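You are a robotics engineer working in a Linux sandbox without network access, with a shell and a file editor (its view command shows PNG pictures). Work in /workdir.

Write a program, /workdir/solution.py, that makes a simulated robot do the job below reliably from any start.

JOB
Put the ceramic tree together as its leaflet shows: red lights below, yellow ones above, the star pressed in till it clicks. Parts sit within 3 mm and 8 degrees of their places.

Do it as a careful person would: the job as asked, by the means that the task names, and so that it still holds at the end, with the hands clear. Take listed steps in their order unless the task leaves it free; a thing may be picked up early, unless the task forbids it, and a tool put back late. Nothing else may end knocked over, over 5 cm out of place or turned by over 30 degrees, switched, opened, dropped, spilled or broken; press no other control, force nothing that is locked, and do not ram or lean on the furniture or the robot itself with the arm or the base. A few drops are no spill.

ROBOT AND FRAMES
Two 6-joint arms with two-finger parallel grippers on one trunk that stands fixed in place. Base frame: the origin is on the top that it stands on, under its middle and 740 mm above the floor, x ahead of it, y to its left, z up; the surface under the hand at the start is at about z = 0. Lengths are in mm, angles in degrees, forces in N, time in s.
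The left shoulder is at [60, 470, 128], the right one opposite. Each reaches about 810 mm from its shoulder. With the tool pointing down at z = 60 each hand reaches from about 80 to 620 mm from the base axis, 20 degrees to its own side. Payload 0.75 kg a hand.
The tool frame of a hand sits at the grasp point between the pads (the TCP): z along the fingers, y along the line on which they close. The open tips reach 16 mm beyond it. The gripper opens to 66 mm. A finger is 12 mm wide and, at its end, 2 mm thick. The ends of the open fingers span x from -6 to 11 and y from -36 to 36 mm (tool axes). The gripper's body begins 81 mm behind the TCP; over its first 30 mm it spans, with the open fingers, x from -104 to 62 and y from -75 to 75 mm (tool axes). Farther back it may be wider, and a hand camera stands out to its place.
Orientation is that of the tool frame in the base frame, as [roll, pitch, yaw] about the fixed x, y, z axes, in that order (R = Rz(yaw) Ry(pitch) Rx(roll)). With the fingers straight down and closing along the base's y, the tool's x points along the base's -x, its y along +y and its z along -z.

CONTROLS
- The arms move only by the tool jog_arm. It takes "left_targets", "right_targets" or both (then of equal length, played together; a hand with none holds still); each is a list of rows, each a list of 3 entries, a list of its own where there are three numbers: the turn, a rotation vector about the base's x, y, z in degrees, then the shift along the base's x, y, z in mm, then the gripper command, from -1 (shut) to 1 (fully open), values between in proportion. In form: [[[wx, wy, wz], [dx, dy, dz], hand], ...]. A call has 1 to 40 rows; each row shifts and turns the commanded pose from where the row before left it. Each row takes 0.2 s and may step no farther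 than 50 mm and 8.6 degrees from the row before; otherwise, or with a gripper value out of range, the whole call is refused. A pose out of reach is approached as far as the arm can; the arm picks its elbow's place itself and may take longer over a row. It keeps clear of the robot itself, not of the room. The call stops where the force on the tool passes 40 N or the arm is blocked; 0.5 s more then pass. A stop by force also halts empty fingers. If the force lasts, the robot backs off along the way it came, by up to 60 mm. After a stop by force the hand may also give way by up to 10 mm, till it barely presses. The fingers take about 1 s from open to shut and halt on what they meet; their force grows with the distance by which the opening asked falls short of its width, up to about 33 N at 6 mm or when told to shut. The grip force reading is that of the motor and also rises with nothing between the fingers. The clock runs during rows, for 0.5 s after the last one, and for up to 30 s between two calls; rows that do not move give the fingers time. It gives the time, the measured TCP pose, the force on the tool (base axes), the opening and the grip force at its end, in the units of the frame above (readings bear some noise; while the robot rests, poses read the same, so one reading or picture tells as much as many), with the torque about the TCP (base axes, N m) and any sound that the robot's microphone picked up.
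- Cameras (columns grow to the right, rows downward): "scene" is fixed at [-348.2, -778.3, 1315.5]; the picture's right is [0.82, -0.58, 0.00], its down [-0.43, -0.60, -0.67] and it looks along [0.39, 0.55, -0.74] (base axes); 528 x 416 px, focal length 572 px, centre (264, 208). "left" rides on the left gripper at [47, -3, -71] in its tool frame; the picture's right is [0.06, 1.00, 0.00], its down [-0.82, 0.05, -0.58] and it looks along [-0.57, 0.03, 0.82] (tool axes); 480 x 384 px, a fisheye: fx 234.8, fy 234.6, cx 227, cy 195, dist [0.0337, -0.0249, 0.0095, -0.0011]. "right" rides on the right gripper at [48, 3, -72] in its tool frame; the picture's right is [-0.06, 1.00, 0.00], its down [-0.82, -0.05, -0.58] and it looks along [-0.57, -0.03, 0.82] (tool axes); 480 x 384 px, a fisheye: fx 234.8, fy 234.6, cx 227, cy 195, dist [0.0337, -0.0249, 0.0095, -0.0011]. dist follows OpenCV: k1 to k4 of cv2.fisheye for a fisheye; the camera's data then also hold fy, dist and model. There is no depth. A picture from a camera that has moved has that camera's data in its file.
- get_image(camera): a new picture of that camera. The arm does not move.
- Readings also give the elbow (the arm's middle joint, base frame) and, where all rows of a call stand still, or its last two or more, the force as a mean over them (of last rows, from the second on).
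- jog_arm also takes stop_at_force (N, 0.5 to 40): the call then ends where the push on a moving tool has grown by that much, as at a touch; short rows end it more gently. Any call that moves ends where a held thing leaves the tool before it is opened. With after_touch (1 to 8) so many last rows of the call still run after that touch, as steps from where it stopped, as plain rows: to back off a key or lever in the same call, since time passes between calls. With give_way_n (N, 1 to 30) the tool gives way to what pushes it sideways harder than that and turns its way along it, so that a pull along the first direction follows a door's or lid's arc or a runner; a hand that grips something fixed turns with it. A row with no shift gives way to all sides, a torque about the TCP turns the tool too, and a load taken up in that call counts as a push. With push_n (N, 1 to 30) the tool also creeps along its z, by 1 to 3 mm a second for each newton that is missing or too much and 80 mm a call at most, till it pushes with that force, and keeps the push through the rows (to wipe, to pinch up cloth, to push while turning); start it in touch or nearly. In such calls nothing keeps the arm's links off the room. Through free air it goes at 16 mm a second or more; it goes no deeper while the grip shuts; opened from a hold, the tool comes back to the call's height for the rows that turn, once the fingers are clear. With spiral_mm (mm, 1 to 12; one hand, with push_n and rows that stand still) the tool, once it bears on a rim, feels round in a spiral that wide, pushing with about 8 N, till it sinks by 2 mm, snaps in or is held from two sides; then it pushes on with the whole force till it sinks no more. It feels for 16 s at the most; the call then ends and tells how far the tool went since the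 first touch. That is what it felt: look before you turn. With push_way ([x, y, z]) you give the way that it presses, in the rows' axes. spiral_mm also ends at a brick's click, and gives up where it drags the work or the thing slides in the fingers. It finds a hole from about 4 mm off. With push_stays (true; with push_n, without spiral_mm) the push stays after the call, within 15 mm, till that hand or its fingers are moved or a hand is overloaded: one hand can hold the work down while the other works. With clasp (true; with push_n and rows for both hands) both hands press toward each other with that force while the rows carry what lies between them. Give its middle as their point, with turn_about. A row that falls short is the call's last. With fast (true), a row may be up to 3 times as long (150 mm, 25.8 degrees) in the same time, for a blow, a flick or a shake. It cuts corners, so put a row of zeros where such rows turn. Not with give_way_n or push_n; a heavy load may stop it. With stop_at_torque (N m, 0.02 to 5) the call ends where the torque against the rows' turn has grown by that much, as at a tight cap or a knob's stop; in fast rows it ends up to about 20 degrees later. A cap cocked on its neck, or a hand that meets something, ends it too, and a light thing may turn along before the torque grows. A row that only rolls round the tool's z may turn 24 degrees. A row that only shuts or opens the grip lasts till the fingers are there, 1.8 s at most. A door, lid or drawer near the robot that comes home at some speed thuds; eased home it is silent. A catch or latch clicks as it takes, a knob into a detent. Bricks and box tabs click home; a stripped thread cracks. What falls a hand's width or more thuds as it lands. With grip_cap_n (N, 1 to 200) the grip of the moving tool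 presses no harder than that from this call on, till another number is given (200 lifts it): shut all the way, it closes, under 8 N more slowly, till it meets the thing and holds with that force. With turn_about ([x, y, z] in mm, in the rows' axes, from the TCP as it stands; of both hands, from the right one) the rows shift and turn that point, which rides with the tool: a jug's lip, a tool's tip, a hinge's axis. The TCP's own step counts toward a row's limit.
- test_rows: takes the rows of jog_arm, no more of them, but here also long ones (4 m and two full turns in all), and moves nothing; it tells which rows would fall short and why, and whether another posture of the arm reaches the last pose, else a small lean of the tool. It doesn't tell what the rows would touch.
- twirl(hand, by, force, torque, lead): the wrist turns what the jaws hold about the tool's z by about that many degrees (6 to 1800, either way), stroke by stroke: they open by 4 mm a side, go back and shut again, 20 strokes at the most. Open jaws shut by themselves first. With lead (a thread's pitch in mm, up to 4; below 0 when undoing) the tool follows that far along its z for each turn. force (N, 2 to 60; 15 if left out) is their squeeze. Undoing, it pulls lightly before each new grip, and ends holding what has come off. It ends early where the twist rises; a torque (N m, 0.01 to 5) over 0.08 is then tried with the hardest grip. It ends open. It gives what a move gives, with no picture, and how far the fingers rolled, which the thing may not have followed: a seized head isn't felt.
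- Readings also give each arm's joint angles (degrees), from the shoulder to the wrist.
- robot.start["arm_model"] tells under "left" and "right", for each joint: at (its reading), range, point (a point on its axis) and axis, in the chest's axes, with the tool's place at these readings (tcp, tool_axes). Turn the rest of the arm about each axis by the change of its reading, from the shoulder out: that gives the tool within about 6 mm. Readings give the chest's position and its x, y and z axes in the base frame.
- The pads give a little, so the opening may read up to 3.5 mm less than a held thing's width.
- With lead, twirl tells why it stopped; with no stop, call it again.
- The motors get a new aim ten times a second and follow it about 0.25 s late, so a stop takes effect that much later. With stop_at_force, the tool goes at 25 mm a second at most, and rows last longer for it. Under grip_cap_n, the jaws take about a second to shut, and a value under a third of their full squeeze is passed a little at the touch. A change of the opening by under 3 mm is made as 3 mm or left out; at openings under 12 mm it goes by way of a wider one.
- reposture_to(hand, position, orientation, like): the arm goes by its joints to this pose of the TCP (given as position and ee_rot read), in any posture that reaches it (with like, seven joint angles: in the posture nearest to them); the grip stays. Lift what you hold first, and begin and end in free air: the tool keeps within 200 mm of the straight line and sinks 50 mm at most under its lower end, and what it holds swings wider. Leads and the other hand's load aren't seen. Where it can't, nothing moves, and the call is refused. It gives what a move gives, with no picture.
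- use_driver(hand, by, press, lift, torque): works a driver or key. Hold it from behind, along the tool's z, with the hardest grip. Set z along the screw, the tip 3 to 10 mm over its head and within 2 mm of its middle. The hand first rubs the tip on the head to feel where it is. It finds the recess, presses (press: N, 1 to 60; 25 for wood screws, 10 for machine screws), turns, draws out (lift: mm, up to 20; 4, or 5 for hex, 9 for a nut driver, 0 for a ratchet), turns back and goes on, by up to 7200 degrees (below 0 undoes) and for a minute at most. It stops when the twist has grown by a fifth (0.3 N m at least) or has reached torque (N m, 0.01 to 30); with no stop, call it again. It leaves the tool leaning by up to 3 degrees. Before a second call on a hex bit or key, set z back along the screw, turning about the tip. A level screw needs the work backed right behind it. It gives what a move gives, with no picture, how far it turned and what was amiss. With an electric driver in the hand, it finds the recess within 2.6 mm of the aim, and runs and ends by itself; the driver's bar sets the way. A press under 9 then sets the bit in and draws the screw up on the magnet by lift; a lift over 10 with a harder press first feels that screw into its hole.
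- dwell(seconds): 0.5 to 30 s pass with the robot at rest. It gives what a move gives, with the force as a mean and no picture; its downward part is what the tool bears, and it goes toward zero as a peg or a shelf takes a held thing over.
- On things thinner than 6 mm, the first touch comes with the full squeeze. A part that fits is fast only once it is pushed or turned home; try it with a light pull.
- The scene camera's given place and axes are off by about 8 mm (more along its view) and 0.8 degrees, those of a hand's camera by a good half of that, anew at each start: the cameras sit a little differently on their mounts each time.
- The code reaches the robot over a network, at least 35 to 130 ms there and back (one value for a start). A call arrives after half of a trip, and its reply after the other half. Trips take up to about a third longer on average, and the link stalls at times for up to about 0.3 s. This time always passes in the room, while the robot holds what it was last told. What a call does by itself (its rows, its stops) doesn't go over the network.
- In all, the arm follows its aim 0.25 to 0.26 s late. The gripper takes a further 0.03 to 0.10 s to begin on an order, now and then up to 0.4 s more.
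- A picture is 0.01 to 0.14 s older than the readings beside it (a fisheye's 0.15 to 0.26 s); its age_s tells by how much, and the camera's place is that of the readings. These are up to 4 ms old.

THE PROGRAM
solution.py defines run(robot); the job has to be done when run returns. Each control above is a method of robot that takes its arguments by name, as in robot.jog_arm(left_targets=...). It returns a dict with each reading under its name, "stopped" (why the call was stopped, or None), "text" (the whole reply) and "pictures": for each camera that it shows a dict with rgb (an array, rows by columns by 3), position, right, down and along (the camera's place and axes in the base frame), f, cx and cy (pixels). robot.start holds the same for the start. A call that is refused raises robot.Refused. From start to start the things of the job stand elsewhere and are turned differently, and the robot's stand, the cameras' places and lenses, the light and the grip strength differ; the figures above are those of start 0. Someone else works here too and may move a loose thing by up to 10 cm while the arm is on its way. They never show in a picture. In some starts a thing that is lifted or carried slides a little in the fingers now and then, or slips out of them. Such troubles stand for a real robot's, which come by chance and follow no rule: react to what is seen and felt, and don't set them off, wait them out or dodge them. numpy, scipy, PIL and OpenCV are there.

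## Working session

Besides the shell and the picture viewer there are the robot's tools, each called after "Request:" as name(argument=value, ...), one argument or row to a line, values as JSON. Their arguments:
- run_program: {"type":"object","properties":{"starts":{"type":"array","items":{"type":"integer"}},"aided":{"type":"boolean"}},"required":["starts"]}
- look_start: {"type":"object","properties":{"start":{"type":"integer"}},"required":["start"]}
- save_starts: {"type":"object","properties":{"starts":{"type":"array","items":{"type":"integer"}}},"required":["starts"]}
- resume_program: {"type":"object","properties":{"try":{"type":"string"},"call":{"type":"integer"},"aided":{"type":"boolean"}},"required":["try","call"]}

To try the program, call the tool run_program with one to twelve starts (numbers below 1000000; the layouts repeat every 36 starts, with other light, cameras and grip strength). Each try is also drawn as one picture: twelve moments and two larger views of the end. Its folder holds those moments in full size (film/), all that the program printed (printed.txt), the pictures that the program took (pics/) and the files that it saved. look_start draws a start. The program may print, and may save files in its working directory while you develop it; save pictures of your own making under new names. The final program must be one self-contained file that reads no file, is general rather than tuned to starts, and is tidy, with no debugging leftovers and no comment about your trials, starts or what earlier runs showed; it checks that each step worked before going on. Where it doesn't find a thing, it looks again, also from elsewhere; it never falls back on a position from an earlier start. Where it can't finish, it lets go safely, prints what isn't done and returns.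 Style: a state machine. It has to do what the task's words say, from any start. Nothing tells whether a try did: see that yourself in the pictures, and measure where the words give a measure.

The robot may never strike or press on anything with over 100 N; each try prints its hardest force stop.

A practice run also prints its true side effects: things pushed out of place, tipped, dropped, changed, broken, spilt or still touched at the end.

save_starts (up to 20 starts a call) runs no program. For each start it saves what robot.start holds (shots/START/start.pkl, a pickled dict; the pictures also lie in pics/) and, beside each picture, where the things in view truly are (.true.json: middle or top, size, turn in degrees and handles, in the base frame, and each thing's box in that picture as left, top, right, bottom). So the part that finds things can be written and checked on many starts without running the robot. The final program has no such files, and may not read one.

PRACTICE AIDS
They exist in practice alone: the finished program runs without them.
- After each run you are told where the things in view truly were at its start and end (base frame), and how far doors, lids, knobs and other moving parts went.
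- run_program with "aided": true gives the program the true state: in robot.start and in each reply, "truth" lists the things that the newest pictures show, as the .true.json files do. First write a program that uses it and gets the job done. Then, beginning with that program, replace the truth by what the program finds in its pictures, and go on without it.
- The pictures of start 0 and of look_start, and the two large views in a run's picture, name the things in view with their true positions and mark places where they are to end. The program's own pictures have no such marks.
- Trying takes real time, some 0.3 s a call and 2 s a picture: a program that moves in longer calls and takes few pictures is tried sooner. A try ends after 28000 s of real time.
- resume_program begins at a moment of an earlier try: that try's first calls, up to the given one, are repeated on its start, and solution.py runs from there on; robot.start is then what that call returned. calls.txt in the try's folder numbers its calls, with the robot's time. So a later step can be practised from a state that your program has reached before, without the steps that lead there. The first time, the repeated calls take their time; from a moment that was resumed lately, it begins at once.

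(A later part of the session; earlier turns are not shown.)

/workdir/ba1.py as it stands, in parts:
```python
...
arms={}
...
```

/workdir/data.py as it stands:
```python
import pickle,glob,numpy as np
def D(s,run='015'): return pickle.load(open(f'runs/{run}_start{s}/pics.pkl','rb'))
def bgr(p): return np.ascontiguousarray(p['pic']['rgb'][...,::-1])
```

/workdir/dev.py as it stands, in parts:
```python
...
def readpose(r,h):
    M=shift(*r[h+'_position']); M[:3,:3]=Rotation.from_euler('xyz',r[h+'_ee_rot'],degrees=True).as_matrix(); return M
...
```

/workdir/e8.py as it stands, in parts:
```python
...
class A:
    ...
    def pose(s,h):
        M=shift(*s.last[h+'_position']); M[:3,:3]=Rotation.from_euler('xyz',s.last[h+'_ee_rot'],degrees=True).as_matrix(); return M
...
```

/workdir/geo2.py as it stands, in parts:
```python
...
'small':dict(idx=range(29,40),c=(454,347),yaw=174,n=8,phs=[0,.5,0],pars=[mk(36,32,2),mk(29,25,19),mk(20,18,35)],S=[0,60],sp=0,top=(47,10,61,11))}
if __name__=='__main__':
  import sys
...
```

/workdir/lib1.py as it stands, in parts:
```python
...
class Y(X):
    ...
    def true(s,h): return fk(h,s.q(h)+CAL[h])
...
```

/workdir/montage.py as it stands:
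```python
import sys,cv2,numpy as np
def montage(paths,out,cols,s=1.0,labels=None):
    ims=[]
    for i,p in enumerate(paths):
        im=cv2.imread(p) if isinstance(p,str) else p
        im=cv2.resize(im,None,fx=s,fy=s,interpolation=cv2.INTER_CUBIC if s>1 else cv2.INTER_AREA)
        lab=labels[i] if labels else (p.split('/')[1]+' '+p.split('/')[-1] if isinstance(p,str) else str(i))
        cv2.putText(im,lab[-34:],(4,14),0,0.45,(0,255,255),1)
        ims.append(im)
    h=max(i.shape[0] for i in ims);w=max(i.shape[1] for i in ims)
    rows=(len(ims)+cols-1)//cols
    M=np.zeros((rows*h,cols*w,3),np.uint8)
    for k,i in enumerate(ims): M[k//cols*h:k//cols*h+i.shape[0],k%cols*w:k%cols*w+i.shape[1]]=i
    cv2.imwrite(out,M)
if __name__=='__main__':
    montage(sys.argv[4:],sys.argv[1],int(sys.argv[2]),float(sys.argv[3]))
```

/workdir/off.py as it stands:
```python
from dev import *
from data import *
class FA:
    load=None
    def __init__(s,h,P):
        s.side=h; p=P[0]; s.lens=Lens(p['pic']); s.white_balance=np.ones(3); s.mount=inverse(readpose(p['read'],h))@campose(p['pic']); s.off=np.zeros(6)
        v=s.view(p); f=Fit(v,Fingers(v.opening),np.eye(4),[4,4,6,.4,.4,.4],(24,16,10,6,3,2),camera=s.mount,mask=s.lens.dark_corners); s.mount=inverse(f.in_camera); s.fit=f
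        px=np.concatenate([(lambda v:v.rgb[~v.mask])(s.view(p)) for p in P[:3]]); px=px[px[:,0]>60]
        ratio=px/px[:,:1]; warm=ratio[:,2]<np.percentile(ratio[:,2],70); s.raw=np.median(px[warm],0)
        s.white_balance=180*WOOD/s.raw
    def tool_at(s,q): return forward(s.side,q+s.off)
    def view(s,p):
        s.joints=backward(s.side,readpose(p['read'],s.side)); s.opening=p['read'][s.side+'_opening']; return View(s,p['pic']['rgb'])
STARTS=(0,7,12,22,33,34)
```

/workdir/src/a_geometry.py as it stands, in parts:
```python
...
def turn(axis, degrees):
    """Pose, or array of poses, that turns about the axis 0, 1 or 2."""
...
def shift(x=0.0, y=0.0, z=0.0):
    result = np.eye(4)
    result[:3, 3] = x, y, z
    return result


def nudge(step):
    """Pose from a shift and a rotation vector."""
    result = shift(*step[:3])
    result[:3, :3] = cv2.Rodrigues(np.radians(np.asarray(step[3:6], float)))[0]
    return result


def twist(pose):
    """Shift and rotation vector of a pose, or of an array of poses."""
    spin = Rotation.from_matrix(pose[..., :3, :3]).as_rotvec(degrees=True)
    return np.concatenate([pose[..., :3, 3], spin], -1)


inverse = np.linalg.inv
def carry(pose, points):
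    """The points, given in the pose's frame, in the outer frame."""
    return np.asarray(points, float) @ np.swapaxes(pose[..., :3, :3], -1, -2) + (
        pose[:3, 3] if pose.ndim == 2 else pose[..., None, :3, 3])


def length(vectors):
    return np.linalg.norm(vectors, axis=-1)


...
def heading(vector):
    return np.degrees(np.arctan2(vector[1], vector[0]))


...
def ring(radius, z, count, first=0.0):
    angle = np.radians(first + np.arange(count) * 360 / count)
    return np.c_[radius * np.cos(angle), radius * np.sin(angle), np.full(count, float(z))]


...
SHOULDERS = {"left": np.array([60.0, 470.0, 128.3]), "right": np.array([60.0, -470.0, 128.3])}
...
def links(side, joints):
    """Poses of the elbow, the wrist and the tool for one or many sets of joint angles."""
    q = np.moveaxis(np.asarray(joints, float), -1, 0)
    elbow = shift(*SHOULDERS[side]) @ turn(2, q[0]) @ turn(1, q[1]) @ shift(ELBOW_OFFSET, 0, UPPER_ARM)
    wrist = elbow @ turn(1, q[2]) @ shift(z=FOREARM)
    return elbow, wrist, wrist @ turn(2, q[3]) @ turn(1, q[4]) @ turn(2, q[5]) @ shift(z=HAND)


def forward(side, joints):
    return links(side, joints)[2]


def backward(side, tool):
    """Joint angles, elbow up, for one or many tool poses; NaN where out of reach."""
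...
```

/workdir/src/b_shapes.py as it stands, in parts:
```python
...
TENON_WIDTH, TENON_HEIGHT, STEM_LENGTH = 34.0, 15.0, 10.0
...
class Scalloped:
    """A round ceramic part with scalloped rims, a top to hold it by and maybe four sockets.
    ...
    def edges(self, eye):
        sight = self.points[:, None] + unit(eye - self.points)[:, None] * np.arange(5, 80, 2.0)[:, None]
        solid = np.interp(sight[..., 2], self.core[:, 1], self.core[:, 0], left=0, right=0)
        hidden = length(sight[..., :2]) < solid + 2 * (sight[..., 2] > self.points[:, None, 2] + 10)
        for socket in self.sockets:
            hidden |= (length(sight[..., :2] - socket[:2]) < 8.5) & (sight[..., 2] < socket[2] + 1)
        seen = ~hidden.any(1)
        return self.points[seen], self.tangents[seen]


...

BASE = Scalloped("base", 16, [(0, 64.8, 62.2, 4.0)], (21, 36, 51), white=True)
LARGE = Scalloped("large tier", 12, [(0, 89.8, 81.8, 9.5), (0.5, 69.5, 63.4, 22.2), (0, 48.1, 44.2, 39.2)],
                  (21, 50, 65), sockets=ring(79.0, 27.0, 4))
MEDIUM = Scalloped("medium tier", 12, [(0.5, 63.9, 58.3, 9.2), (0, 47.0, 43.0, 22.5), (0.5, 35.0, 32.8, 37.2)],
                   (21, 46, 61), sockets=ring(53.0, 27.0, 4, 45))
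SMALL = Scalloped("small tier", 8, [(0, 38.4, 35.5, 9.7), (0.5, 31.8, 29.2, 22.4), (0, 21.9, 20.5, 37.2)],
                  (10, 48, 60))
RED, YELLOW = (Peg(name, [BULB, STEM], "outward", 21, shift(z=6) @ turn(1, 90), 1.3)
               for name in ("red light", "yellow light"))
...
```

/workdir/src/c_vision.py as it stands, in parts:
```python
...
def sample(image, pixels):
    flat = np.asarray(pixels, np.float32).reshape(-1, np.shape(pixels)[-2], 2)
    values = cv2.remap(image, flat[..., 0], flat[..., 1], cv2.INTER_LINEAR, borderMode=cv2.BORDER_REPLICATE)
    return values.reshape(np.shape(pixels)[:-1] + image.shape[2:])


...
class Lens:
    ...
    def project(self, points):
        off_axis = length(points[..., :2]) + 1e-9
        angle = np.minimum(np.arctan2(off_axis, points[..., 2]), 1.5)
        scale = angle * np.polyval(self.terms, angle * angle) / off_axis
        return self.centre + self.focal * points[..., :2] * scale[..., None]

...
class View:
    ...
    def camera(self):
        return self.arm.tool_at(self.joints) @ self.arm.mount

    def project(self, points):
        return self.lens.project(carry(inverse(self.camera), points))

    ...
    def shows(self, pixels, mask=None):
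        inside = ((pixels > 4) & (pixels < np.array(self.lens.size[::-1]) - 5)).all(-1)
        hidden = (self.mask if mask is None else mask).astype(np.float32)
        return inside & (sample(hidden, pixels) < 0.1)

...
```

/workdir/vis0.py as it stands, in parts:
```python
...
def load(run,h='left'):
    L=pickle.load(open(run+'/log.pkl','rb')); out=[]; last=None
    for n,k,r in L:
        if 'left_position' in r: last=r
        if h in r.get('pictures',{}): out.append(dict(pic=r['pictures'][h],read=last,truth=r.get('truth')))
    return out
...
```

View /workdir/tmp/a.png

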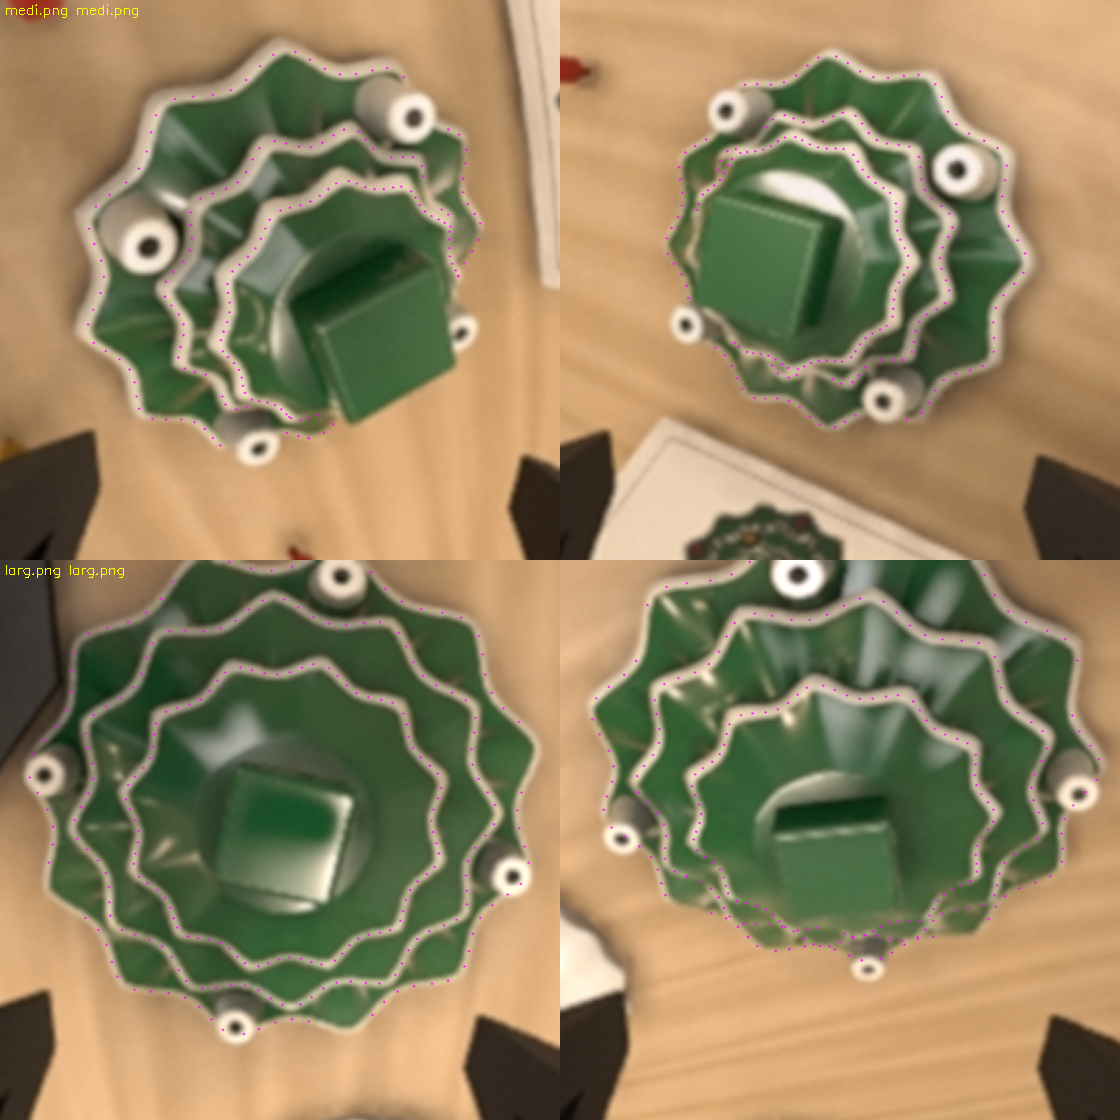

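```bash
cd /workdir; sed -i 's/(0, 47.0, 43.0, 22.5)/(0, 43.6, 39.9, 22.5)/' src/b_shapes.py; python ba1.py 2>&1 | grep -A7 '^medium'; python t2.py | tail -4
cat > cal2.py <<'EOF'
from off import *
import sys
SH={'tree base':BASE,'large tree tier':LARGE,'medium tree tier':MEDIUM,'small tree tier':SMALL}
out=pickle.load(open('tmp/fits.pkl','rb')); arms={}
for s in STARTS:
    P,T=D(s)
    for h in ('left','right'):
        Q=[p for p in P if p['hand']==h]; arms[s,h]=(FA(h,Q),Q)
O=[]
for x in out:
    if x['quality']<.8 or x['tag']=='start': continue
    a,Q=arms[x['s'],x['h']]; v=a.view(Q[x['i']]); sh=SH[x['name']]
    f=Fit(v,sh,x['C'],(9,9,9,5,5,5),(3,2,2),camera=np.eye(4)); x.update(C=f.in_camera,info=f.information,mount=a.mount,seen=f.share_seen,qprev=backward(x['h'],readpose(Q[x['i']-1]['read'],x['h'])),finfo=a.fit.information,mid=sh.middle,count=sh.count); O.append(x)
pickle.dump(O,open('tmp/obs.pkl','wb')); print(len(O))
for n in SH:
    print(n,np.median([np.sqrt(np.diag(np.linalg.inv(x['info']))) for x in O if x['name']==n and x['tag']==n],0))
print(np.sqrt(np.diag(np.linalg.inv(O[0]['finfo']))))
EOF
python cal2.py
```

```text
medium tree tier 4 36 med err 0.121 q [0.9  0.96]
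[[63.94 58.28  9.27]
 [43.57 39.86 22.42]
 [35.03 32.84 37.2 ]]
[[ 0.02 -0.01 -0.02  0.03 -0.01  0.03  0.01]
 [-0.    0.03  0.02 -0.    0.01 -0.   -0.03]
 [ 0.02 -0.02  0.01  0.03  0.01 -0.02 -0.01]]
small tree tier 4 29 med err 0.106 q [0.9  0.93]
tree base 66 [1. 1. 1. 1.] [-4.74  0.15  3.1 ]
large tree tier 37 [0.83 0.95 0.97 0.99] [-4.9  -0.48  2.37]
medium tree tier 62 [0.81 0.9  0.94 0.97] [-1.76  0.54  2.55]
small tree tier 58 [0.88 0.9  0.92 0.94] [-4.94  0.11  2.51]
195
tree base [0.41 0.41 0.27 0.66 0.66 0.23]
large tree tier [0.12 0.12 0.28 0.28 0.28 0.15]
medium tree tier [0.1  0.1  0.31 0.3  0.31 0.2 ]
small tree tier [0.1  0.1  0.46 0.41 0.41 0.44]
[0.06 0.06 0.06 0.11 0.1  0.13]
```

```bash
cd /workdir; cat > cal3.py <<'EOF'
from dev import *
O=pickle.load(open('tmp/obs.pkl','rb'))
keys=sorted({(x['s'],x['h']) for x in O}); names=sorted({x['name'] for x in O}); objs=sorted({(x['s'],x['name']) for x in O})
ka=np.array([keys.index((x['s'],x['h'])) for x in O]); kn=np.array([names.index(x['name']) for x in O]); ko=np.array([objs.index((x['s'],x['name'])) for x in O])
Q=np.array([x['q'] for x in O]); C=np.array([x['C'] for x in O]); M=np.array([x['mount'] for x in O]); SHO=np.array([SHOULDERS[x['h']]-SHOULDERS['left'] for x in O])
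MID=np.array([shift(*x['mid']) for x in O]); DIR=np.sign(Q-np.array([x['qprev'] for x in O]))
TR=[]
for x in O:
    t=x['t']; T=shift(t['centre'][0],t['centre'][1],0)@turn(2,t['yaw']); p=360/x['count']; TR.append(T@turn(2,np.round(x['e'][5]/p)*p))
TR=np.array(TR)
def nud(v):
    R=np.zeros(v.shape[:-1]+(4,4)); R[...,:3,:3]=Rotation.from_rotvec(v[...,3:],degrees=True).as_matrix(); R[...,:3,3]=v[...,:3]; R[...,3,3]=1; return R
def arms(q):
    def h(q): e,w,t=links('left',q); return np.stack([e[:,2,3],w[:,2,3],(t@shift(0,0,-110))[:,2,3],(t@shift(-50,0,-200))[:,2,3]-w[:,2,3]],1)
    return np.stack([(h(q)-h(q+.01*d))/np.radians(.01) for d in np.eye(6)],1)/100   # n,6,4
G=arms(Q)
COV=np.array([np.linalg.inv(x['info']) for x in O]); FL=np.array([.15,.15,.2,.08,.08,.08])
W=np.array([np.linalg.cholesky(np.linalg.inv(c+np.diag(FL**2))).T for c in COV])
nk,no=len(keys),len(objs)
def run(extra):
    L=dict(dq=np.full((nk,6),3.),mo=np.tile([.4,.4,.6,.2,.2,.2],(nk,1)),mg=np.array([2,2,3,.5,.5,.5]),ob=np.tile([.3,.3,1e-3,1e-3,1e-3,.3],(no,1)),sc=np.full(4,2.),z=np.full(4,1.),
       sag=np.full((6,4),1. if 'sag' in extra else 1e-4),back=np.full(6,.5 if 'back' in extra else 1e-4))
    if 'gain' in extra: L['gain']=np.full((nk,6),1.)
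    if 'base' in extra: L['base']=np.tile([2,2,2,.3,.3,.3],(nk,1))
    if 'sagk' in extra: L['sagk']=np.full((nk,6),.2)
    pr=np.concatenate([v.ravel() for v in L.values()]); cut=np.cumsum([v.size for v in L.values()])[:-1]
    un=lambda x:{k:a.reshape(L[k].shape) for k,a in zip(L,np.split(x,cut))}
    def err(x):
        p=un(x); sg=(G*p['sag']).sum(2)
        if 'sagk' in p: sg=sg+G[:,:,2]*p['sagk'][ka]
        q=Q+p['dq'][ka]+sg+DIR*p['back']
        if 'gain' in p: q=q+p['gain'][ka]*(Q-[0,10,90,0,80,0])/100
        T=forward('left',q)
        if 'base' in p: T=shift(*SHOULDERS['left'])@nud(p['base'][ka])@shift(*-SHOULDERS['left'])@T
        T[:,:3,3]+=SHO; Cs=C@MID; Cs[:,:3,3]*=1+p['sc'][kn,None]/100
        ob=p['ob'][ko].copy(); ob[:,2]+=p['z'][kn]
        return twist(inverse(T@nud(p['mo'][ka]+p['mg'])@M@Cs)@TR@nud(ob)@MID)
    f=lambda x:np.r_[(W@err(x)[...,None]).ravel(),x/pr]
    x=np.zeros(len(pr))
    for it in range(4):
        r=f(x); J=np.stack([f(x+1e-4*d)-r for d in np.eye(len(x))],1)/1e-4; w=1/(1+(r/4)**2); w[-len(x):]=1; x=x-np.linalg.solve(J.T*w@J,J.T*w@r)
    e=err(x); p=un(x); near=np.array([o['tag']==o['name'] and 'base' not in o['name'] for o in O])
    print(extra,'cost',np.sum(16*np.log1p((f(x)/4)**2)).round(),'mad',1.48*np.median(np.abs(e[near]),0)); return p,e
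if __name__=='__main__':
  for ex in ([],['sag'],['sag','back'],['sag','gain'],['sag','base'],['sag','sagk'],['sag','back','gain','base','sagk']):
    p,e=run(ex)
    if ex==['sag'] or len(ex)>3:
        for k,v in p.items():
            if k!='ob': print(k,v if v.size<=24 or k=='dq' else v.std(0))
  print(names,keys)
EOF
time python cal3.py
```

```text
[] cost 3174.0 mad [0.24 0.3  0.58 0.23 0.32 0.08]
['sag'] cost 3094.0 mad [0.23 0.29 0.55 0.23 0.31 0.08]
dq [[ 0.81  0.15 -1.   -0.68  1.5  -0.24]
 [-0.11 -0.87 -0.05  0.77 -0.24  0.16]
 [-0.85 -0.26 -0.69  2.54  0.11 -0.28]
 [-0.54 -1.27  0.5   2.7  -2.16  2.51]
 [ 0.92 -0.33 -0.62 -2.44  0.03  2.4 ]
 [ 0.45 -0.82  0.15 -0.12 -2.62 -0.08]
 [-0.16 -0.11 -0.68 -0.39 -0.59 -2.7 ]
 [-0.42 -0.79  0.32  2.66 -2.46  0.57]
 [ 0.59 -1.3   0.5  -3.4  -2.71  3.77]
 [-0.13 -0.19 -0.9   0.66 -0.49 -1.4 ]
 [ 0.33 -0.7  -0.23 -1.92 -1.39 -4.34]
 [-0.5  -0.56 -0.02  1.66 -1.4   0.47]]
mo [0.24 0.46 0.49 0.2  0.13 0.01]
mg [-0.4   0.22 -0.33 -0.04 -0.03  0.02]
sc [0.93 1.03 0.28 2.67]
z [-0.68 -0.74 -0.15  6.05]
sag [[ 0.    0.    0.    0.  ]
 [ 0.03  0.01 -0.    0.26]
 [ 0.    0.09  0.22 -0.49]
 [ 0.    0.   -0.02 -0.01]
 [ 0.    0.   -0.24  0.36]
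 [ 0.    0.    0.   -0.12]]
back [ 0.  0.  0.  0. -0. -0.]
['sag', 'back'] cost 3071.0 mad [0.24 0.28 0.56 0.22 0.31 0.09]
['sag', 'gain'] cost 1965.0 mad [0.23 0.21 0.45 0.23 0.32 0.17]
['sag', 'base'] cost 726.0 mad [0.13 0.16 0.26 0.14 0.15 0.07]
['sag', 'sagk'] cost 2696.0 mad [0.21 0.26 0.56 0.2  0.33 0.09]
['sag', 'back', 'gain', 'base', 'sagk'] cost 654.0 mad [0.13 0.14 0.24 0.13 0.15 0.07]
dq [[ 0.23  0.44  0.83 -0.93  1.5  -0.49]
 [-0.6  -0.05  0.41  1.17 -0.   -0.13]
 [-0.81 -0.59  0.66  2.56  0.43 -0.26]
 [-0.74 -0.33  0.44  2.28 -1.89  2.38]
 [ 0.78  0.06  0.25 -2.49  0.16  2.46]
 [ 0.5  -0.35  0.75 -0.14 -2.14  0.05]
 [ 0.17  0.32  0.07 -0.48 -0.35 -2.39]
 [-0.96 -0.42  1.12  2.54 -2.59  0.57]
 [ 1.07  0.35 -0.22 -3.45 -2.47  4.36]
 [-0.53  0.43  0.4   0.55 -0.48 -1.48]
 [ 0.64  0.21 -0.02 -1.86 -1.44 -3.99]
 [-0.66 -0.12  1.28  1.6  -1.54  0.34]]
mo [0.11 0.17 0.19 0.06 0.06 0.01]
mg [-0.2   0.08 -0.41 -0.06 -0.09  0.04]
sc [0.81 1.23 0.46 2.72]
z [-0.62 -1.63 -1.39  5.16]
sag [[ 0.    0.    0.    0.  ]
 [ 0.11 -0.01 -0.09  0.17]
 [ 0.   -0.23  0.15 -0.26]
 [ 0.    0.   -0.04 -0.01]
 [ 0.    0.   -0.16  0.17]
 [ 0.    0.    0.   -0.24]]
back [ 0.    0.01  0.    0.    0.01 -0.01]
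gain [0.29 0.23 0.22 0.22 0.33 0.05]
base [3.63 1.32 0.65 0.14 0.28 0.01]
sagk [0.   0.05 0.07 0.03 0.05 0.  ]
['large tree tier', 'medium tree tier', 'small tree tier', 'tree base'] [(0, 'left'), (0, 'right'), (7, 'left'), (7, 'right'), (12, 'left'), (12, 'right'), (22, 'left'), (22, 'right'), (33, 'left'), (33, 'right'), (34, 'left'), (34, 'right')]
real	0m6.159s
user	0m9.244s
sys	0m0.080s
```

```bash
cd /workdir; cat > t3.py <<'EOF'
from cal3 import *
from data import *
p,e=run(['sag','base'])
for k,b,d in zip(keys,p['base'],p['dq']):
    r=D(k[0])[0][0]['read']; print(k,b,d,r['chest position'],r['chest axes'][0])
for k in ('sc','z','mg','sag'): print(k,p[k])
p,e=run(['base'])
for k in ('sc','z','mg'): print(k,p[k])
EOF
python t3.py
```

```text
['sag', 'base'] cost 726.0 mad [0.13 0.16 0.26 0.14 0.15 0.07]
(0, 'left') [ 6.45  0.74  0.32  0.11 -0.59  0.  ] [ 0.27  0.73  0.27 -0.92  1.55 -0.5 ] [-0.1, -0.2, 127.6] [1.0, 0.0004, 0.0]
(0, 'right') [ 1.31 -1.12 -0.98  0.1   0.14 -0.  ] [-0.4  -0.15  0.44  1.11 -0.13  0.16] [-0.1, -0.2, 127.6] [1.0, 0.0004, 0.0]
(7, 'left') [ 2.43 -2.14 -0.46  0.26  0.52 -0.01] [-0.81 -0.46  0.3   2.54  0.25 -0.28] [-0.0, 0.1, 127.9] [1.0, 0.0, 0.0]
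(7, 'right') [-6.52 -2.27 -0.92  0.23  0.44 -0.01] [-0.67 -0.12  0.01  2.2  -2.11  2.25] [-0.0, 0.1, 127.9] [1.0, 0.0, 0.0]
(12, 'left') [ 0.54  1.91 -0.35 -0.07  0.16  0.01] [ 0.77  0.15 -0.06 -2.5   0.18  2.45] [0.1, 0.0, 128.1] [1.0, 0.0, 0.0]
(12, 'right') [-1.28  0.58  0.07 -0.04 -0.09  0.  ] [ 0.19 -0.49  1.13  0.11 -2.72 -0.15] [0.1, 0.0, 128.1] [1.0, 0.0, 0.0]
(22, 'left') [-2.34  0.45 -0.11  0.05 -0.11  0.  ] [ 0.08  0.52 -0.17 -0.51 -0.56 -2.45] [0.2, 0.0, 127.8] [1.0, 0.0, 0.0]
(22, 'right') [-6.78 -1.94 -0.71 -0.19 -0.14 -0.01] [-0.68  0.28  0.05  2.52 -2.29  0.42] [0.2, 0.0, 127.8] [1.0, 0.0, 0.0]
(33, 'left') [-8.02  2.62 -0.72 -0.17  0.46  0.01] [ 1.05 -0.16 -0.06 -3.48 -2.42  4.34] [-0.1, -0.0, 128.0] [1.0, 0.0004, 0.0]
(33, 'right') [-2.24 -0.19 -1.45 -0.05  0.25 -0.  ] [-0.18 -0.01 -0.2   0.54 -0.42 -1.5 ] [-0.1, -0.0, 128.0] [1.0, 0.0004, 0.0]
(34, 'left') [-5.51  1.28 -0.98 -0.15  0.38  0.01] [ 0.64  0.03 -0.25 -1.86 -1.32 -3.99] [-0.1, 0.0, 128.0] [1.0, 0.0004, 0.0]
(34, 'right') [-1.6  -1.68 -0.3  -0.01  0.06 -0.  ] [-0.46 -0.11  0.58  1.6  -1.43  0.37] [-0.1, 0.0, 128.0] [1.0, 0.0004, 0.0]
sc [0.83 1.2  0.42 2.73]
z [-0.61 -1.68 -1.25  5.18]
mg [-0.22  0.11 -0.63 -0.06 -0.05  0.03]
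sag [[ 0.    0.    0.    0.  ]
 [ 0.07 -0.03 -0.06  0.22]
 [ 0.   -0.14  0.16 -0.33]
 [ 0.    0.   -0.06 -0.04]
 [ 0.    0.   -0.22  0.21]
 [ 0.    0.    0.    0.01]]
['base'] cost 753.0 mad [0.12 0.18 0.24 0.14 0.15 0.07]
sc [0.79 1.14 0.4  2.71]
z [-0.77 -1.72 -1.41  5.05]
mg [-0.28  0.13 -0.37 -0.05 -0.07  0.03]
```

```bash
cd /workdir; python - <<'EOF'
s=open('src/b_shapes.py').read()
a=s.index('BASE = Scalloped'); b=s.index('RED, YELLOW =')
s=s[:a]+'''BASE = Scalloped("base", 16, [(0, 66.5, 63.9, 8.6)], (21, 36, 51), white=True)
LARGE = Scalloped("large tier", 12, [(0, 90.5, 82.5, 8.85), (0.5, 70.1, 63.85, 21.4), (0, 48.5, 44.65, 38.5)],
                  (21, 50, 65), sockets=ring(79.0, 27.0, 4))
MEDIUM = Scalloped("medium tier", 12, [(0.5, 64.7, 58.95, 7.4), (0, 44.05, 40.3, 20.7), (0.5, 35.4, 33.2, 35.65)],
                   (21, 46, 61), sockets=ring(53.0, 27.0, 4, 45))
SMALL = Scalloped("small tier", 8, [(0, 38.55, 35.5, 8.2), (0.5, 32.0, 29.35, 21.2), (0, 21.95, 20.65, 36.0)],
                  (10, 48, 60), sockets=np.array([[0, 0, 60.0]]))
'''+s[b:]
s=s.replace("""        for socket in self.sockets:
            hidden""","""        for socket in self.sockets:
            hidden""")
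open('src/b_shapes.py','w').write(s)
EOF
cat >> src/d_finding.py <<'EOF'


def find_hole(view, place, reach):
    """Middle of the socket's dark hole in the plane of this pose and near it, and how clear it is (0 to 1)."""
    pitch, margin = 0.25, 16
    steps = pitch * np.arange(-int(reach / pitch) - margin, int(reach / pitch) + margin + 1)
    plane = np.dstack([*np.meshgrid(steps, steps, indexing="ij"), np.zeros((len(steps),) * 2)])
    pixels = view.project(carry(place, plane))
    seen = view.shows(pixels).astype(np.float32)
    shade = np.log(sample(view.rgb, pixels)[..., 1] + 30)
    distance = pitch * np.hypot(*np.mgrid[-margin:margin + 1, -margin:margin + 1])
    means, shares = [], []
    for inner, outer in ((0, 2.4), (2.8, 4.0)):
        kernel = np.clip((outer - distance) / pitch, 0, 1) * (distance >= inner)
        share, total = (cv2.matchTemplate(image, (kernel / kernel.sum()).astype(np.float32), cv2.TM_CCORR)
                        for image in (seen, shade * seen))
        means.append(total / (share + 1e-6))
        shares.append(share)
    contrast = (means[1] - means[0]) * (np.minimum(*shares) > 0.8)
    crest = np.maximum(contrast - 0.85 * contrast.max(), 0) + 1e-12
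    middle = (plane[margin:-margin, margin:-margin] * crest[..., None]).sum((0, 1)) / crest.sum()
    return carry(place, middle), contrast.max()
EOF
python t2.py | tail -4; python cal2.py >/dev/null; cat > t3.py <<'EOF'
from cal3 import *
from off import *
p,e=run(['base'])
for k in ('sc','z','mg'): print(k,p[k])
SH={'tree base':BASE,'large tree tier':LARGE,'medium tree tier':MEDIUM,'small tree tier':SMALL}
arms={}
for s in STARTS:
    P,T=D(s)
    for h in ('left','right'):
        Qq=[p for p in P if p['hand']==h]; arms[s,h]=(FA(h,Qq),Qq)
for n,sh in list(SH.items())[1:]:
    R=[];cs=[];wr=[]
    for x,T,ee in zip(O,TR,e):
        if x['name']!=n or x['tag']!=n: continue
        a,Qq=arms[x['s'],x['h']]; v=a.view(Qq[x['i']]); per=360/sh.count
        Cc=x['C']@shift(*sh.middle)@nudge(ee*(sh is SMALL))@shift(*-sh.middle)@turn(2,-np.round(x['e'][5]/per)*per); pose=v.camera@Cc
        for so in sh.sockets:
            F=pose@turn(2,heading(so))@shift(length(so[:2]),0,so[2]); pt,c=find_hole(v,F,3); eye=carry(inverse(F),v.camera[:3,3]); cs.append(c)
            if sh is not SMALL: wr.append(find_hole(v,pose@turn(2,heading(so)+30)@shift(length(so[:2]),0,so[2]),3)[1])
            if c>.4: R.append(np.r_[carry(inverse(F),pt)[:2],eye[:2]/eye[2]])
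    R=np.array(R); A=np.zeros((2*len(R),3)); A[::2,0]=1; A[1::2,1]=1; A[:,2]=-R[:,2:].ravel(); b=R[:,:2].ravel()
    x=least_squares(lambda x:A@x-b,np.zeros(3),loss='cauchy',f_scale=.2).x; r=(A@x-b).reshape(-1,2)
    print(n,len(R),x,'mad',1.48*np.median(np.abs(r),0),'p95',np.percentile(length(r),95),'contrast',np.percentile(cs,[5,25,50,90]),np.percentile(wr or [0],[50,90,100]))
EOF
python t3.py
```

```text
tree base 66 [1. 1. 1. 1.] [-4.74  0.19  3.01]
large tree tier 37 [0.82 0.95 0.97 0.99] [-4.92 -0.46  2.38]
medium tree tier 62 [0.82 0.9  0.93 0.97] [-1.75  0.54  2.4 ]
small tree tier 60 [0.89 0.9  0.93 0.94] [-4.73  0.09  2.63]
['base'] cost 708.0 mad [0.12 0.18 0.21 0.14 0.13 0.07]
sc [-0.05 -0.02 -0.09  0.03]
z [0.15 0.25 0.15 0.28]
mg [-0.26  0.13 -0.37 -0.06 -0.08  0.03]
large tree tier 87 [ 0.09  0.01 -0.39] mad [0.09 0.1 ] p95 0.2987112436885297 contrast [0.37 0.65 0.77 0.97] [0.16 0.2  0.24]
medium tree tier 126 [ 0.28  0.01 -1.66] mad [0.15 0.13] p95 0.3917421901571521 contrast [0.44 0.72 0.83 1.1 ] [0.14 0.22 0.4 ]
small tree tier 28 [ 0.02  0.04 -0.89] mad [0.22 0.15] p95 0.7682584716014577 contrast [0.41 0.49 0.58 0.89] [0. 0. 0.]
```

```bash
cd /workdir; sed -i 's/ring(79.0, 27.0, 4))/ring(79.1, 26.8, 4))/; s/ring(53.0, 27.0, 4, 45))/ring(53.3, 25.5, 4, 45))/; s/\[\[0, 0, 60.0\]\]/[[0, 0, 59.4]]/' src/b_shapes.py
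cat >> src/d_finding.py <<'EOF'


def tenon_contrast(view, pose):
    """How strongly the picture shows the base's square tenon at this pose."""
    across = np.arange(-3, 3.01, 0.5)
    side = np.dstack(np.broadcast_arrays(TENON_WIDTH / 2 + across[:, None], np.linspace(-12, 12, 13), BASE.height))
    contrasts = []
    for yaw in range(0, 360, 90):
        pixels = view.project(carry(pose @ turn(2, yaw), side))
        if view.shows(pixels).all():
            profile = np.median(np.diff(sample(view.rgb, pixels)[..., 2], axis=0), axis=1)
            contrasts.append(np.sqrt(np.abs(profile).sum()))
    return np.mean(contrasts) / 5 if len(contrasts) > 1 else 0.0


def squared_up(fit):
    """The fitted pose, turned by whole scallops till its x lies across a face of the tenon; None if unclear."""
    view, shape = fit.view, fit.shape
    if shape is SMALL:
        return fit.pose
    poses = [fit.pose @ turn(2, yaw) for yaw in np.arange(0, 89, 360 / shape.count)]
    if shape is BASE:
        scores = [tenon_contrast(view, pose) for pose in poses]
    else:
        scores = [np.mean([find_hole(view, pose @ shift(*socket), 2)[1] for socket in shape.sockets]) for pose in poses]
    second, best = np.sort(scores)[-2:]
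    return poses[np.argmax(scores)] if best > 1.4 * second + 0.05 else None
EOF
cat > t3.py <<'EOF'
from cal3 import *
from off import *
p,e=run(['base'])
SH={'tree base':BASE,'large tree tier':LARGE,'medium tree tier':MEDIUM,'small tree tier':SMALL}
arms={}
for s in STARTS:
    P,T=D(s)
    for h in ('left','right'):
        Qq=[p for p in P if p['hand']==h]; arms[s,h]=(FA(h,Qq),Qq)
class F: pass
for n,sh in list(SH.items())[:3]:
    R={True:[],False:[]}
    for x,T,ee in zip(O,TR,e):
        if x['name']!=n: continue
        a,Qq=arms[x['s'],x['h']]; v=a.view(Qq[x['i']]); per=360/sh.count
        Cc=x['C']@shift(*sh.middle)@nudge(ee*(sh is BASE))@shift(*-sh.middle)@turn(2,-np.round(x['e'][5]/per)*per); f=F(); f.pose=v.camera@Cc; f.view=v; f.shape=sh
        r=squared_up(f); R[x['tag']==n].append('?' if r is None else '.' if r is not None and np.allclose(r,f.pose) else 'X')
        if sh is BASE and R[x['tag']==n][-1]!='.': print(x['s'],x['tag'],length(x['C'][:3,3]).round(),np.array([tenon_contrast(v,f.pose@turn(2,y)) for y in (0,22.5,45,67.5)]))
    print(n,''.join(R[True]),''.join(R[False]))
EOF
python t3.py
```

```text
['base'] cost 708.0 mad [0.12 0.18 0.21 0.14 0.13 0.07]
0 survey 462.0 [1.33 1.07 0.98 1.08]
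0 survey 354.0 [1.22 0.87 0.7  0.81]
0 survey 475.0 [1.25 0.81 0.78 0.95]
7 survey 431.0 [0. 0. 0. 0.]
7 survey 350.0 [0. 0. 0. 0.]
7 survey 474.0 [0. 0. 0. 0.]
12 survey 518.0 [1.42 1.2  1.09 1.15]
22 survey 486.0 [1.55 1.26 0.98 1.03]
22 survey 441.0 [1.2  0.74 0.71 0.84]
33 survey 475.0 [1.52 1.26 1.1  1.25]
33 survey 429.0 [1.5  0.   0.   1.16]
33 survey 514.0 [1.47 1.18 1.06 1.17]
33 survey 470.0 [0. 0. 0. 0.]
34 survey 518.0 [1.45 1.2  1.01 1.19]
tree base .................................... ??????..??.???..???..
large tree tier ....................... ..........
medium tree tier ................................. ......?......?...?..
```

```bash
cd /workdir; cat e6.py e7.py; cat > e9.py <<'EOF'
import pickle
def run(robot):
    h='left'; log=[]; last=robot.start
    def pose(r):
        M=shift(*r[h+'_position']); M[:3,:3]=Rotation.from_euler('xyz',r[h+'_ee_rot'],degrees=True).as_matrix(); return M
    def jog(tag,rows):
        r=robot.jog_arm(left_targets=[[[0,0,0],list(map(float,d)),1] for d in rows]); log.append((tag,np.sum(rows,0),pose(r),r['clock'])); return r
    Z=[0,0,0]
    jog('x',[[0,0,0]]*3)
    for size,n in ((0.1,10),(.2,5),(.33,3),(.5,2),(1,1),(2,1),(.25,12),(.5,6)):
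        jog('up',[[0,0,20]]*2+[Z]*2); jog('dn',[[0,0,-10]]*2+[Z]*3)
        k=14 if size*n<1.5 else 9
        for i in range(k): jog((size,n),[[0,0,-size]]*n+[Z])
        jog('re',[[0,0,k*size*n-20]]+[Z])
    for tail in (0,1,2):
        jog('up',[[0,0,25]]*2+[Z]*2); jog('dn',[[0,0,-10]]*2+[Z]*3)
        for i in range(12): jog(('tail',tail),[[0,0,-2]]+[[[0,0,-.1]]*0,[[0,0,-.1]]*5,[[0,0,-.4],[0,0,-.3],[0,0,-.2],[0,0,-.1]]][tail]+[Z])
    pickle.dump(log,open('log.pkl','wb'))
EOF
cat src/a_geometry.py e9.py > solution.py
```

```text
def run(robot):
    np.set_printoptions(precision=2,suppress=True,linewidth=220)
    x=Y(robot); h='left'
    x.rel('right',(0,-150,0))
    x.to(h,[400,470,120],DOWN,n=2); x.jcmd(h,-x.play[h])
    Z=[[0,0,0],[0,0,0],1]
    def test(name,mk,n=12,**k):
        out=[]
        for i in range(n):
            r=x.call('jog_arm',left_targets=mk(i),**k); out.append(np.r_[r['left_position'],r['left_mean force'],r['left_moment']])
        out=np.array(out); out[:,:3]-=out[0,:3]
        print(name); print(out[:,:6].T)
    test('still',lambda i:[Z]*6)
    test('tiny',lambda i:[[[0,0,0],[.01*(-1)**i,0,0],1]]+[Z]*6)
    test('0.5',lambda i:[[[0,0,0],[.5,0,0],1],[[0,0,0],[-.5,0,0],1]]+[Z]*6)
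    test('rot',lambda i:[[[0,0,.05*(-1)**i],[0,0,0],1]]+[Z]*6)
    test('ramp y .3',lambda i:[[[0,0,0],[0,.3,0],1]]+[Z]*4,n=20)
    test('ramp y 1',lambda i:[[[0,0,0],[0,1,0],1]]+[Z]*4,n=16)
    test('ramp z .5',lambda i:[[[0,0,0],[0,0,-.5],1]]+[Z]*4,n=24)
    x.save()
def run(robot):
    x=Y(robot); h='left'; rec=[]
    x.rel('right',(0,-150,0))
    x.to(h,[400,470,150],DOWN,n=2); x.jcmd(h,-x.play[h]); q=x.q(h); c=np.zeros(6)
    amp=np.array([.8,1.6,1.6,1.2,1.2,1.2])
    for t in np.arange(0,150):
        ph=t/np.array([36,70,60,44,52,40.])
        n=amp*(2/np.pi)*np.arcsin(np.sin(2*np.pi*ph))
        a,b=fk(h,q+c),fk(h,q+n); c=n
        r=x.rel(h,b[0]-a[0],Rot.from_matrix(b[1]@a[1].T).as_rotvec(degrees=True),hold=2); rec.append((q+c,x.q(h),r))
    pickle.dump(rec,open('rec.pkl','wb'))
```

Request:
run_program(
  starts=[25],
  aided=true,
)

```text
start 25: the program ran to its end; ended at 265 s after 164 calls; force stops 0; side effects: none; picture: runs/016_start25/film.png
truly, at the start (base frame, mm): tree base middle [262.0, 217.0, 26.0], turned -100.0 degrees; large tree tier middle [308.0, 564.0, 33.0], turned 97.0 degrees; red peg light middle [190.0, 387.0, 19.0], turned -90.0 degrees; red peg light middle [335.0, 19.0, 19.0], turned -21.0 degrees; red peg light middle [318.0, -52.0, 19.0], turned 114.0 degrees; red peg light middle [407.0, -7.0, 19.0], turned 124.0 degrees; medium tree tier middle [433.0, 100.0, 31.0], turned 101.0 degrees; yellow peg light middle [303.0, 76.0, 19.0], turned -78.0 degrees; yellow peg light middle [101.0, -48.0, 19.0], turned 44.0 degrees; yellow peg light middle [370.0, 239.0, 19.0], turned 22.0 degrees; yellow peg light middle [261.0, -102.0, 19.0], turned 167.0 degrees; small tree tier middle [454.0, 347.0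, 30.0], turned 174.0 degrees; star middle [128.0, -132.0, 6.0], turned 141.0 degrees; peg block middle [240.0, 25.0, 8.0], turned -90.0 degrees; tree leaflet middle [624.0, 230.0, 133.0], turned -90.0 degrees; long brown ray middle [329.0, -216.0, 14.0], turned 90.0 degrees
truly, at the end (base frame, mm): tree base middle [262.0, 217.0, 26.0], turned -100.0 degrees; large tree tier middle [308.0, 564.0, 33.0], turned 97.0 degrees; red peg light middle [190.0, 387.0, 19.0], turned -90.0 degrees; red peg light middle [335.0, 19.0, 19.0], turned -21.0 degrees; red peg light middle [318.0, -52.0, 19.0], turned 114.0 degrees; red peg light middle [407.0, -7.0, 19.0], turned 124.0 degrees; medium tree tier middle [433.0, 100.0, 31.0], turned 101.0 degrees; yellow peg light middle [303.0, 76.0, 19.0], turned -78.0 degrees; yellow peg light middle [101.0, -48.0, 19.0], turned 44.0 degrees; yellow peg light middle [370.0, 239.0, 19.0], turned 22.0 degrees; yellow peg light middle [261.0, -102.0, 19.0], turned 167.0 degrees; small tree tier middle [454.0, 347.0, 30.0], turned 174.0 degrees; star middle [128.0, -132.0, 6.0], turned 141.0 degrees; peg block middle [240.0, 25.0, 8.0], turned -90.0 degrees; tree leaflet middle [624.0, 230.0, 133.0], turned -90.0 degrees; long brown ray middle [329.0, -216.0, 14.0], turned 90.0 degrees
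```

```bash
cd /workdir; cat > t3.py <<'EOF'
from dev import *
L=pickle.load(open('runs/016_start25/log.pkl','rb'))
tags=[]
for l in L:
    if isinstance(l[0],tuple) and l[0] not in tags: tags.append(l[0])
for t in tags:
    I=[i for i,l in enumerate(L) if l[0]==t]; I=[I[0]-1]+I
    P=np.array([L[i][2][:3,3] for i in I]); c=np.cumsum([L[i][1] for i in I],0); c-=c[0]; e=P-P[0]-c
    print(t,'dt',np.diff([L[i][3] for i in I]).mean().round(2)); print(np.array2string(e.T,precision=1))
EOF
python t3.py
```

```text
(0.1, 10) dt 2.77
[[ 0.   0.  -0.1 -0.2  0.1 -0.6 -0.6  0.1  0.4  0.2 -0.1  0.  -0.4 -0.6 -0.2]
 [ 0.   0.1 -0.1 -0.1 -0.2  0.1  0.1  0.  -0.1 -0.2 -0.1 -0.3  0.   0.  -0.3]
 [ 0.  -1.  -1.7 -1.8 -1.3 -2.4 -1.7 -0.9 -0.9 -1.5 -1.3 -1.6 -1.6 -2.3 -1.7]]
(0.2, 5) dt 1.76
[[ 0.  -0.9 -0.6 -1.3 -1.2 -0.9 -0.8 -1.  -0.6 -0.8 -1.1 -0.8 -0.6 -1.1 -0.9]
 [ 0.   0.4  0.2  0.5  0.5  0.3  0.4  0.4  0.2  0.3  0.3  0.1  0.1  0.5  0.5]
 [ 0.  -2.1 -1.4 -2.9 -2.1 -2.1 -3.  -2.3 -2.3 -2.2 -2.6 -1.9 -2.5 -2.6 -2.2]]
(0.33, 3) dt 1.37
[[ 0.   0.7  0.6  0.1  0.3 -0.1  0.3  0.1  0.   0.7  0.6  1.   0.8  0.   0.2]
 [ 0.  -0.2 -0.1  0.   0.1 -0.1  0.1  0.2  0.2 -0.3 -0.2 -0.4 -0.3  0.2  0. ]
 [ 0.   0.5  1.2  0.8  0.6  0.2  0.1 -0.5  0.3  0.6  1.3  2.   2.   0.2  0.5]]
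(0.5, 2) dt 1.17
[[ 0.   0.5  0.1  0.1 -0.2 -0.2 -0.3  0.2  0.5 -0.2  0.3  0.3  0.5  0.2  0.3]
 [ 0.  -0.2 -0.4 -0.1 -0.2  0.1  0.1 -0.1 -0.2 -0.4 -0.6 -0.2 -0.3 -0.4 -0.3]
 [ 0.   0.8  0.4 -0.3 -0.7 -0.9 -0.1  0.   0.7 -0.8 -0.2  0.8  1.1 -0.3 -0.3]]
(1, 1) dt 0.97
[[ 0.   0.3  0.   0.3  0.3  0.1 -0.6 -0.2  0.   0.4 -0.4  0.1  0.  -0.1  0. ]
 [ 0.  -0.2 -0.3 -0.4 -0.2 -0.4  0.1  0.  -0.2 -0.3 -0.1 -0.3 -0.3 -0.2 -0.2]
 [ 0.   0.7 -0.5  0.2 -0.6 -0.2 -1.5 -1.2 -0.3 -0.1 -1.8 -1.  -0.2 -0.7 -0.8]]
(2, 1) dt 0.97
[[ 0.  -0.3 -0.4 -0.1 -0.5 -0.4 -0.4 -0.6 -0.1 -0.3]
 [ 0.   0.1  0.1  0.   0.2  0.2  0.2  0.   0.1  0. ]
 [ 0.  -1.1 -2.  -1.3 -1.7 -1.8 -2.  -2.4 -0.5 -2. ]]
(0.25, 12) dt 3.17
[[ 0.  -0.1 -0.3 -0.3 -0.5 -0.1 -0.8 -0.2 -0.2 -0.4]
 [ 0.   0.1  0.   0.2  0.   0.   0.2 -0.2  0.1  0.1]
 [ 0.   0.8  1.1  1.8  2.4  3.   3.1  5.   4.7  5.1]]
(0.5, 6) dt 1.97
[[ 0.   0.2  0.1  0.2 -0.2  0.   0.1  0.3  0.1 -0.1]
 [ 0.  -0.1 -0.3 -0.2  0.1 -0.1 -0.2 -0.3  0.   0.1]
 [ 0.   0.1  0.2 -0.1 -0.7 -0.8 -0.9  0.3 -0.3 -0.5]]
('tail', 0) dt 0.97
[[ 0.   0.2  0.3  0.   0.5  0.4  0.1  0.1  0.3  0.1  0.3  0.4  0.3]
 [ 0.  -0.2 -0.2 -0.3 -0.3 -0.2  0.   0.   0.   0.2  0.1  0.  -0.1]
 [ 0.  -0.2 -0.4 -0.4  0.3  0.2 -0.6 -0.2 -1.4 -1.4 -1.1 -0.7 -1.7]]
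('tail', 1) dt 1.97
[[ 0.   0.   0.1  0.2  0.   0.2  0.5  0.  -0.1  0.1  0.2  0.   0.2]
 [ 0.   0.1  0.1  0.1  0.2 -0.1  0.   0.1  0.2  0.   0.   0.1  0.3]
 [ 0.  -1.5 -2.3 -1.9 -2.6 -1.5 -1.8 -3.  -2.7 -2.2 -2.2 -1.8 -2. ]]
('tail', 2) dt 1.77
[[ 0.  -0.3  0.   0.   0.1  0.2 -0.2  0.5  0.2 -0.4  0.   0.1 -0.4]
 [ 0.   0.   0.  -0.2 -0.3 -0.3 -0.2 -0.3 -0.2  0.2 -0.1 -0.3  0.1]
 [ 0.  -1.4 -0.4 -1.2 -2.9 -1.5 -2.6 -0.7 -2.9 -3.  -2.6 -1.7 -2.6]]
```

```bash
cd /workdir; python - <<'EOF'
import json,numpy as np
seen={}
for s in range(36):
    th=[]
    for c in ('scene','left','right'):
        for t in json.load(open(f'shots/{s}/pics/000_{c}.true.json'))['things']:
            seen.setdefault(t['name'],{})[s,tuple(t['centre'])]=t
for n,v in seen.items():
    a=np.array([t['centre']+t['size']+[t['yaw']] for t in v.values()]); print(n,len(a),a.min(0),a.max(0))
print([(k[0],k[1][:2],t['yaw']) for k,t in seen['tree leaflet'].items()][:12]); print(list(seen['tree leaflet'].values())[0])
EOF
python montage.py tmp/a.png 3 1 shots/3/pics/000_scene.png shots/14/pics/000_scene.png shots/33/pics/000_scene.png
```

```text
tree base 36 [ 176.   71.   26.  131.  131.   51. -175.] [439. 383.  26. 131. 131.  51. 175.]
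large tree tier 36 [ 167.  258.   33.  178.  178.   65. -166.] [449. 657.  33. 178. 178.  65. 176.]
red peg light 136 [  66. -276.    6.   12.   12.   38. -177.] [567. 394.  19.  12.  12.  38. 178.]
medium tree tier 36 [ 329. -161.   31.  126.  126.   61. -164.] [499. 159.  31. 126. 126.  61. 178.]
yellow peg light 135 [  85. -267.    6.   12.   12.   38. -179.] [550. 440.  25.  12.  12.  38. 173.]
small tree tier 36 [ 232.  146.   30.   74.   74.   60. -176.] [507. 528.  30.  74.  74.  60. 174.]
star 36 [  30. -271.    6.   44.   14.   57. -141.] [486. 231.   6.  44.  14.  57. 164.]
peg block 28 [ 190. -131.    8.  200.   72.   16.  -95.] [299.  25.   8. 200.  72.  16. -89.]
long brown ray 49 [ 279. -366.   14.  132.   27.    8.   88.] [ 423. -216.   14.  132.   27.    8.   92.]
short teal ray 21 [ 326. -380.   14.  104.   27.    8.   88.] [ 470. -180.   14.  104.   27.    8.   92.]
tree leaflet 7 [574.  27. 133. 420. 193. 265. -90.] [671. 330. 133. 420. 193. 265. -89.]
clock back 8 [ 315. -530.   28.  278.  263.   56.  -90.] [ 365. -380.   28.  278.  263.   56.  -90.]
clock leaflet 6 [ 624. -510.  133.  420.  193.  265.  -90.] [ 674. -410.  133.  420.  193.  265.  -90.]
ray rest 2 [ 350. -325.    5.   60.  280.   10.  -90.] [ 400. -225.    5.   60.  280.   10.  -90.]
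clock dial 4 [ 395. -715.    7.  114.  114.   13. -115.] [ 445. -615.    7.  114.  114.   13. -115.]
[(4, (624.0, 130.0), -90.0), (20, (624.0, 330.0), -90.0), (22, (574.0, 80.0), -90.0), (25, (624.0, 230.0), -90.0), (26, (669.0, 27.0), -89.0), (27, (671.0, 66.0), -90.0), (33, (599.0, 154.0), -90.0)]
{'name': 'tree leaflet', 'centre': [624.0, 130.0, 133.0], 'size': [420.0, 193.0, 265.0], 'yaw': -90.0, 'tilt': 0, 'foot_top_z': [0.0, 265.0], 'box': [229, 192, 441, 405]}
```

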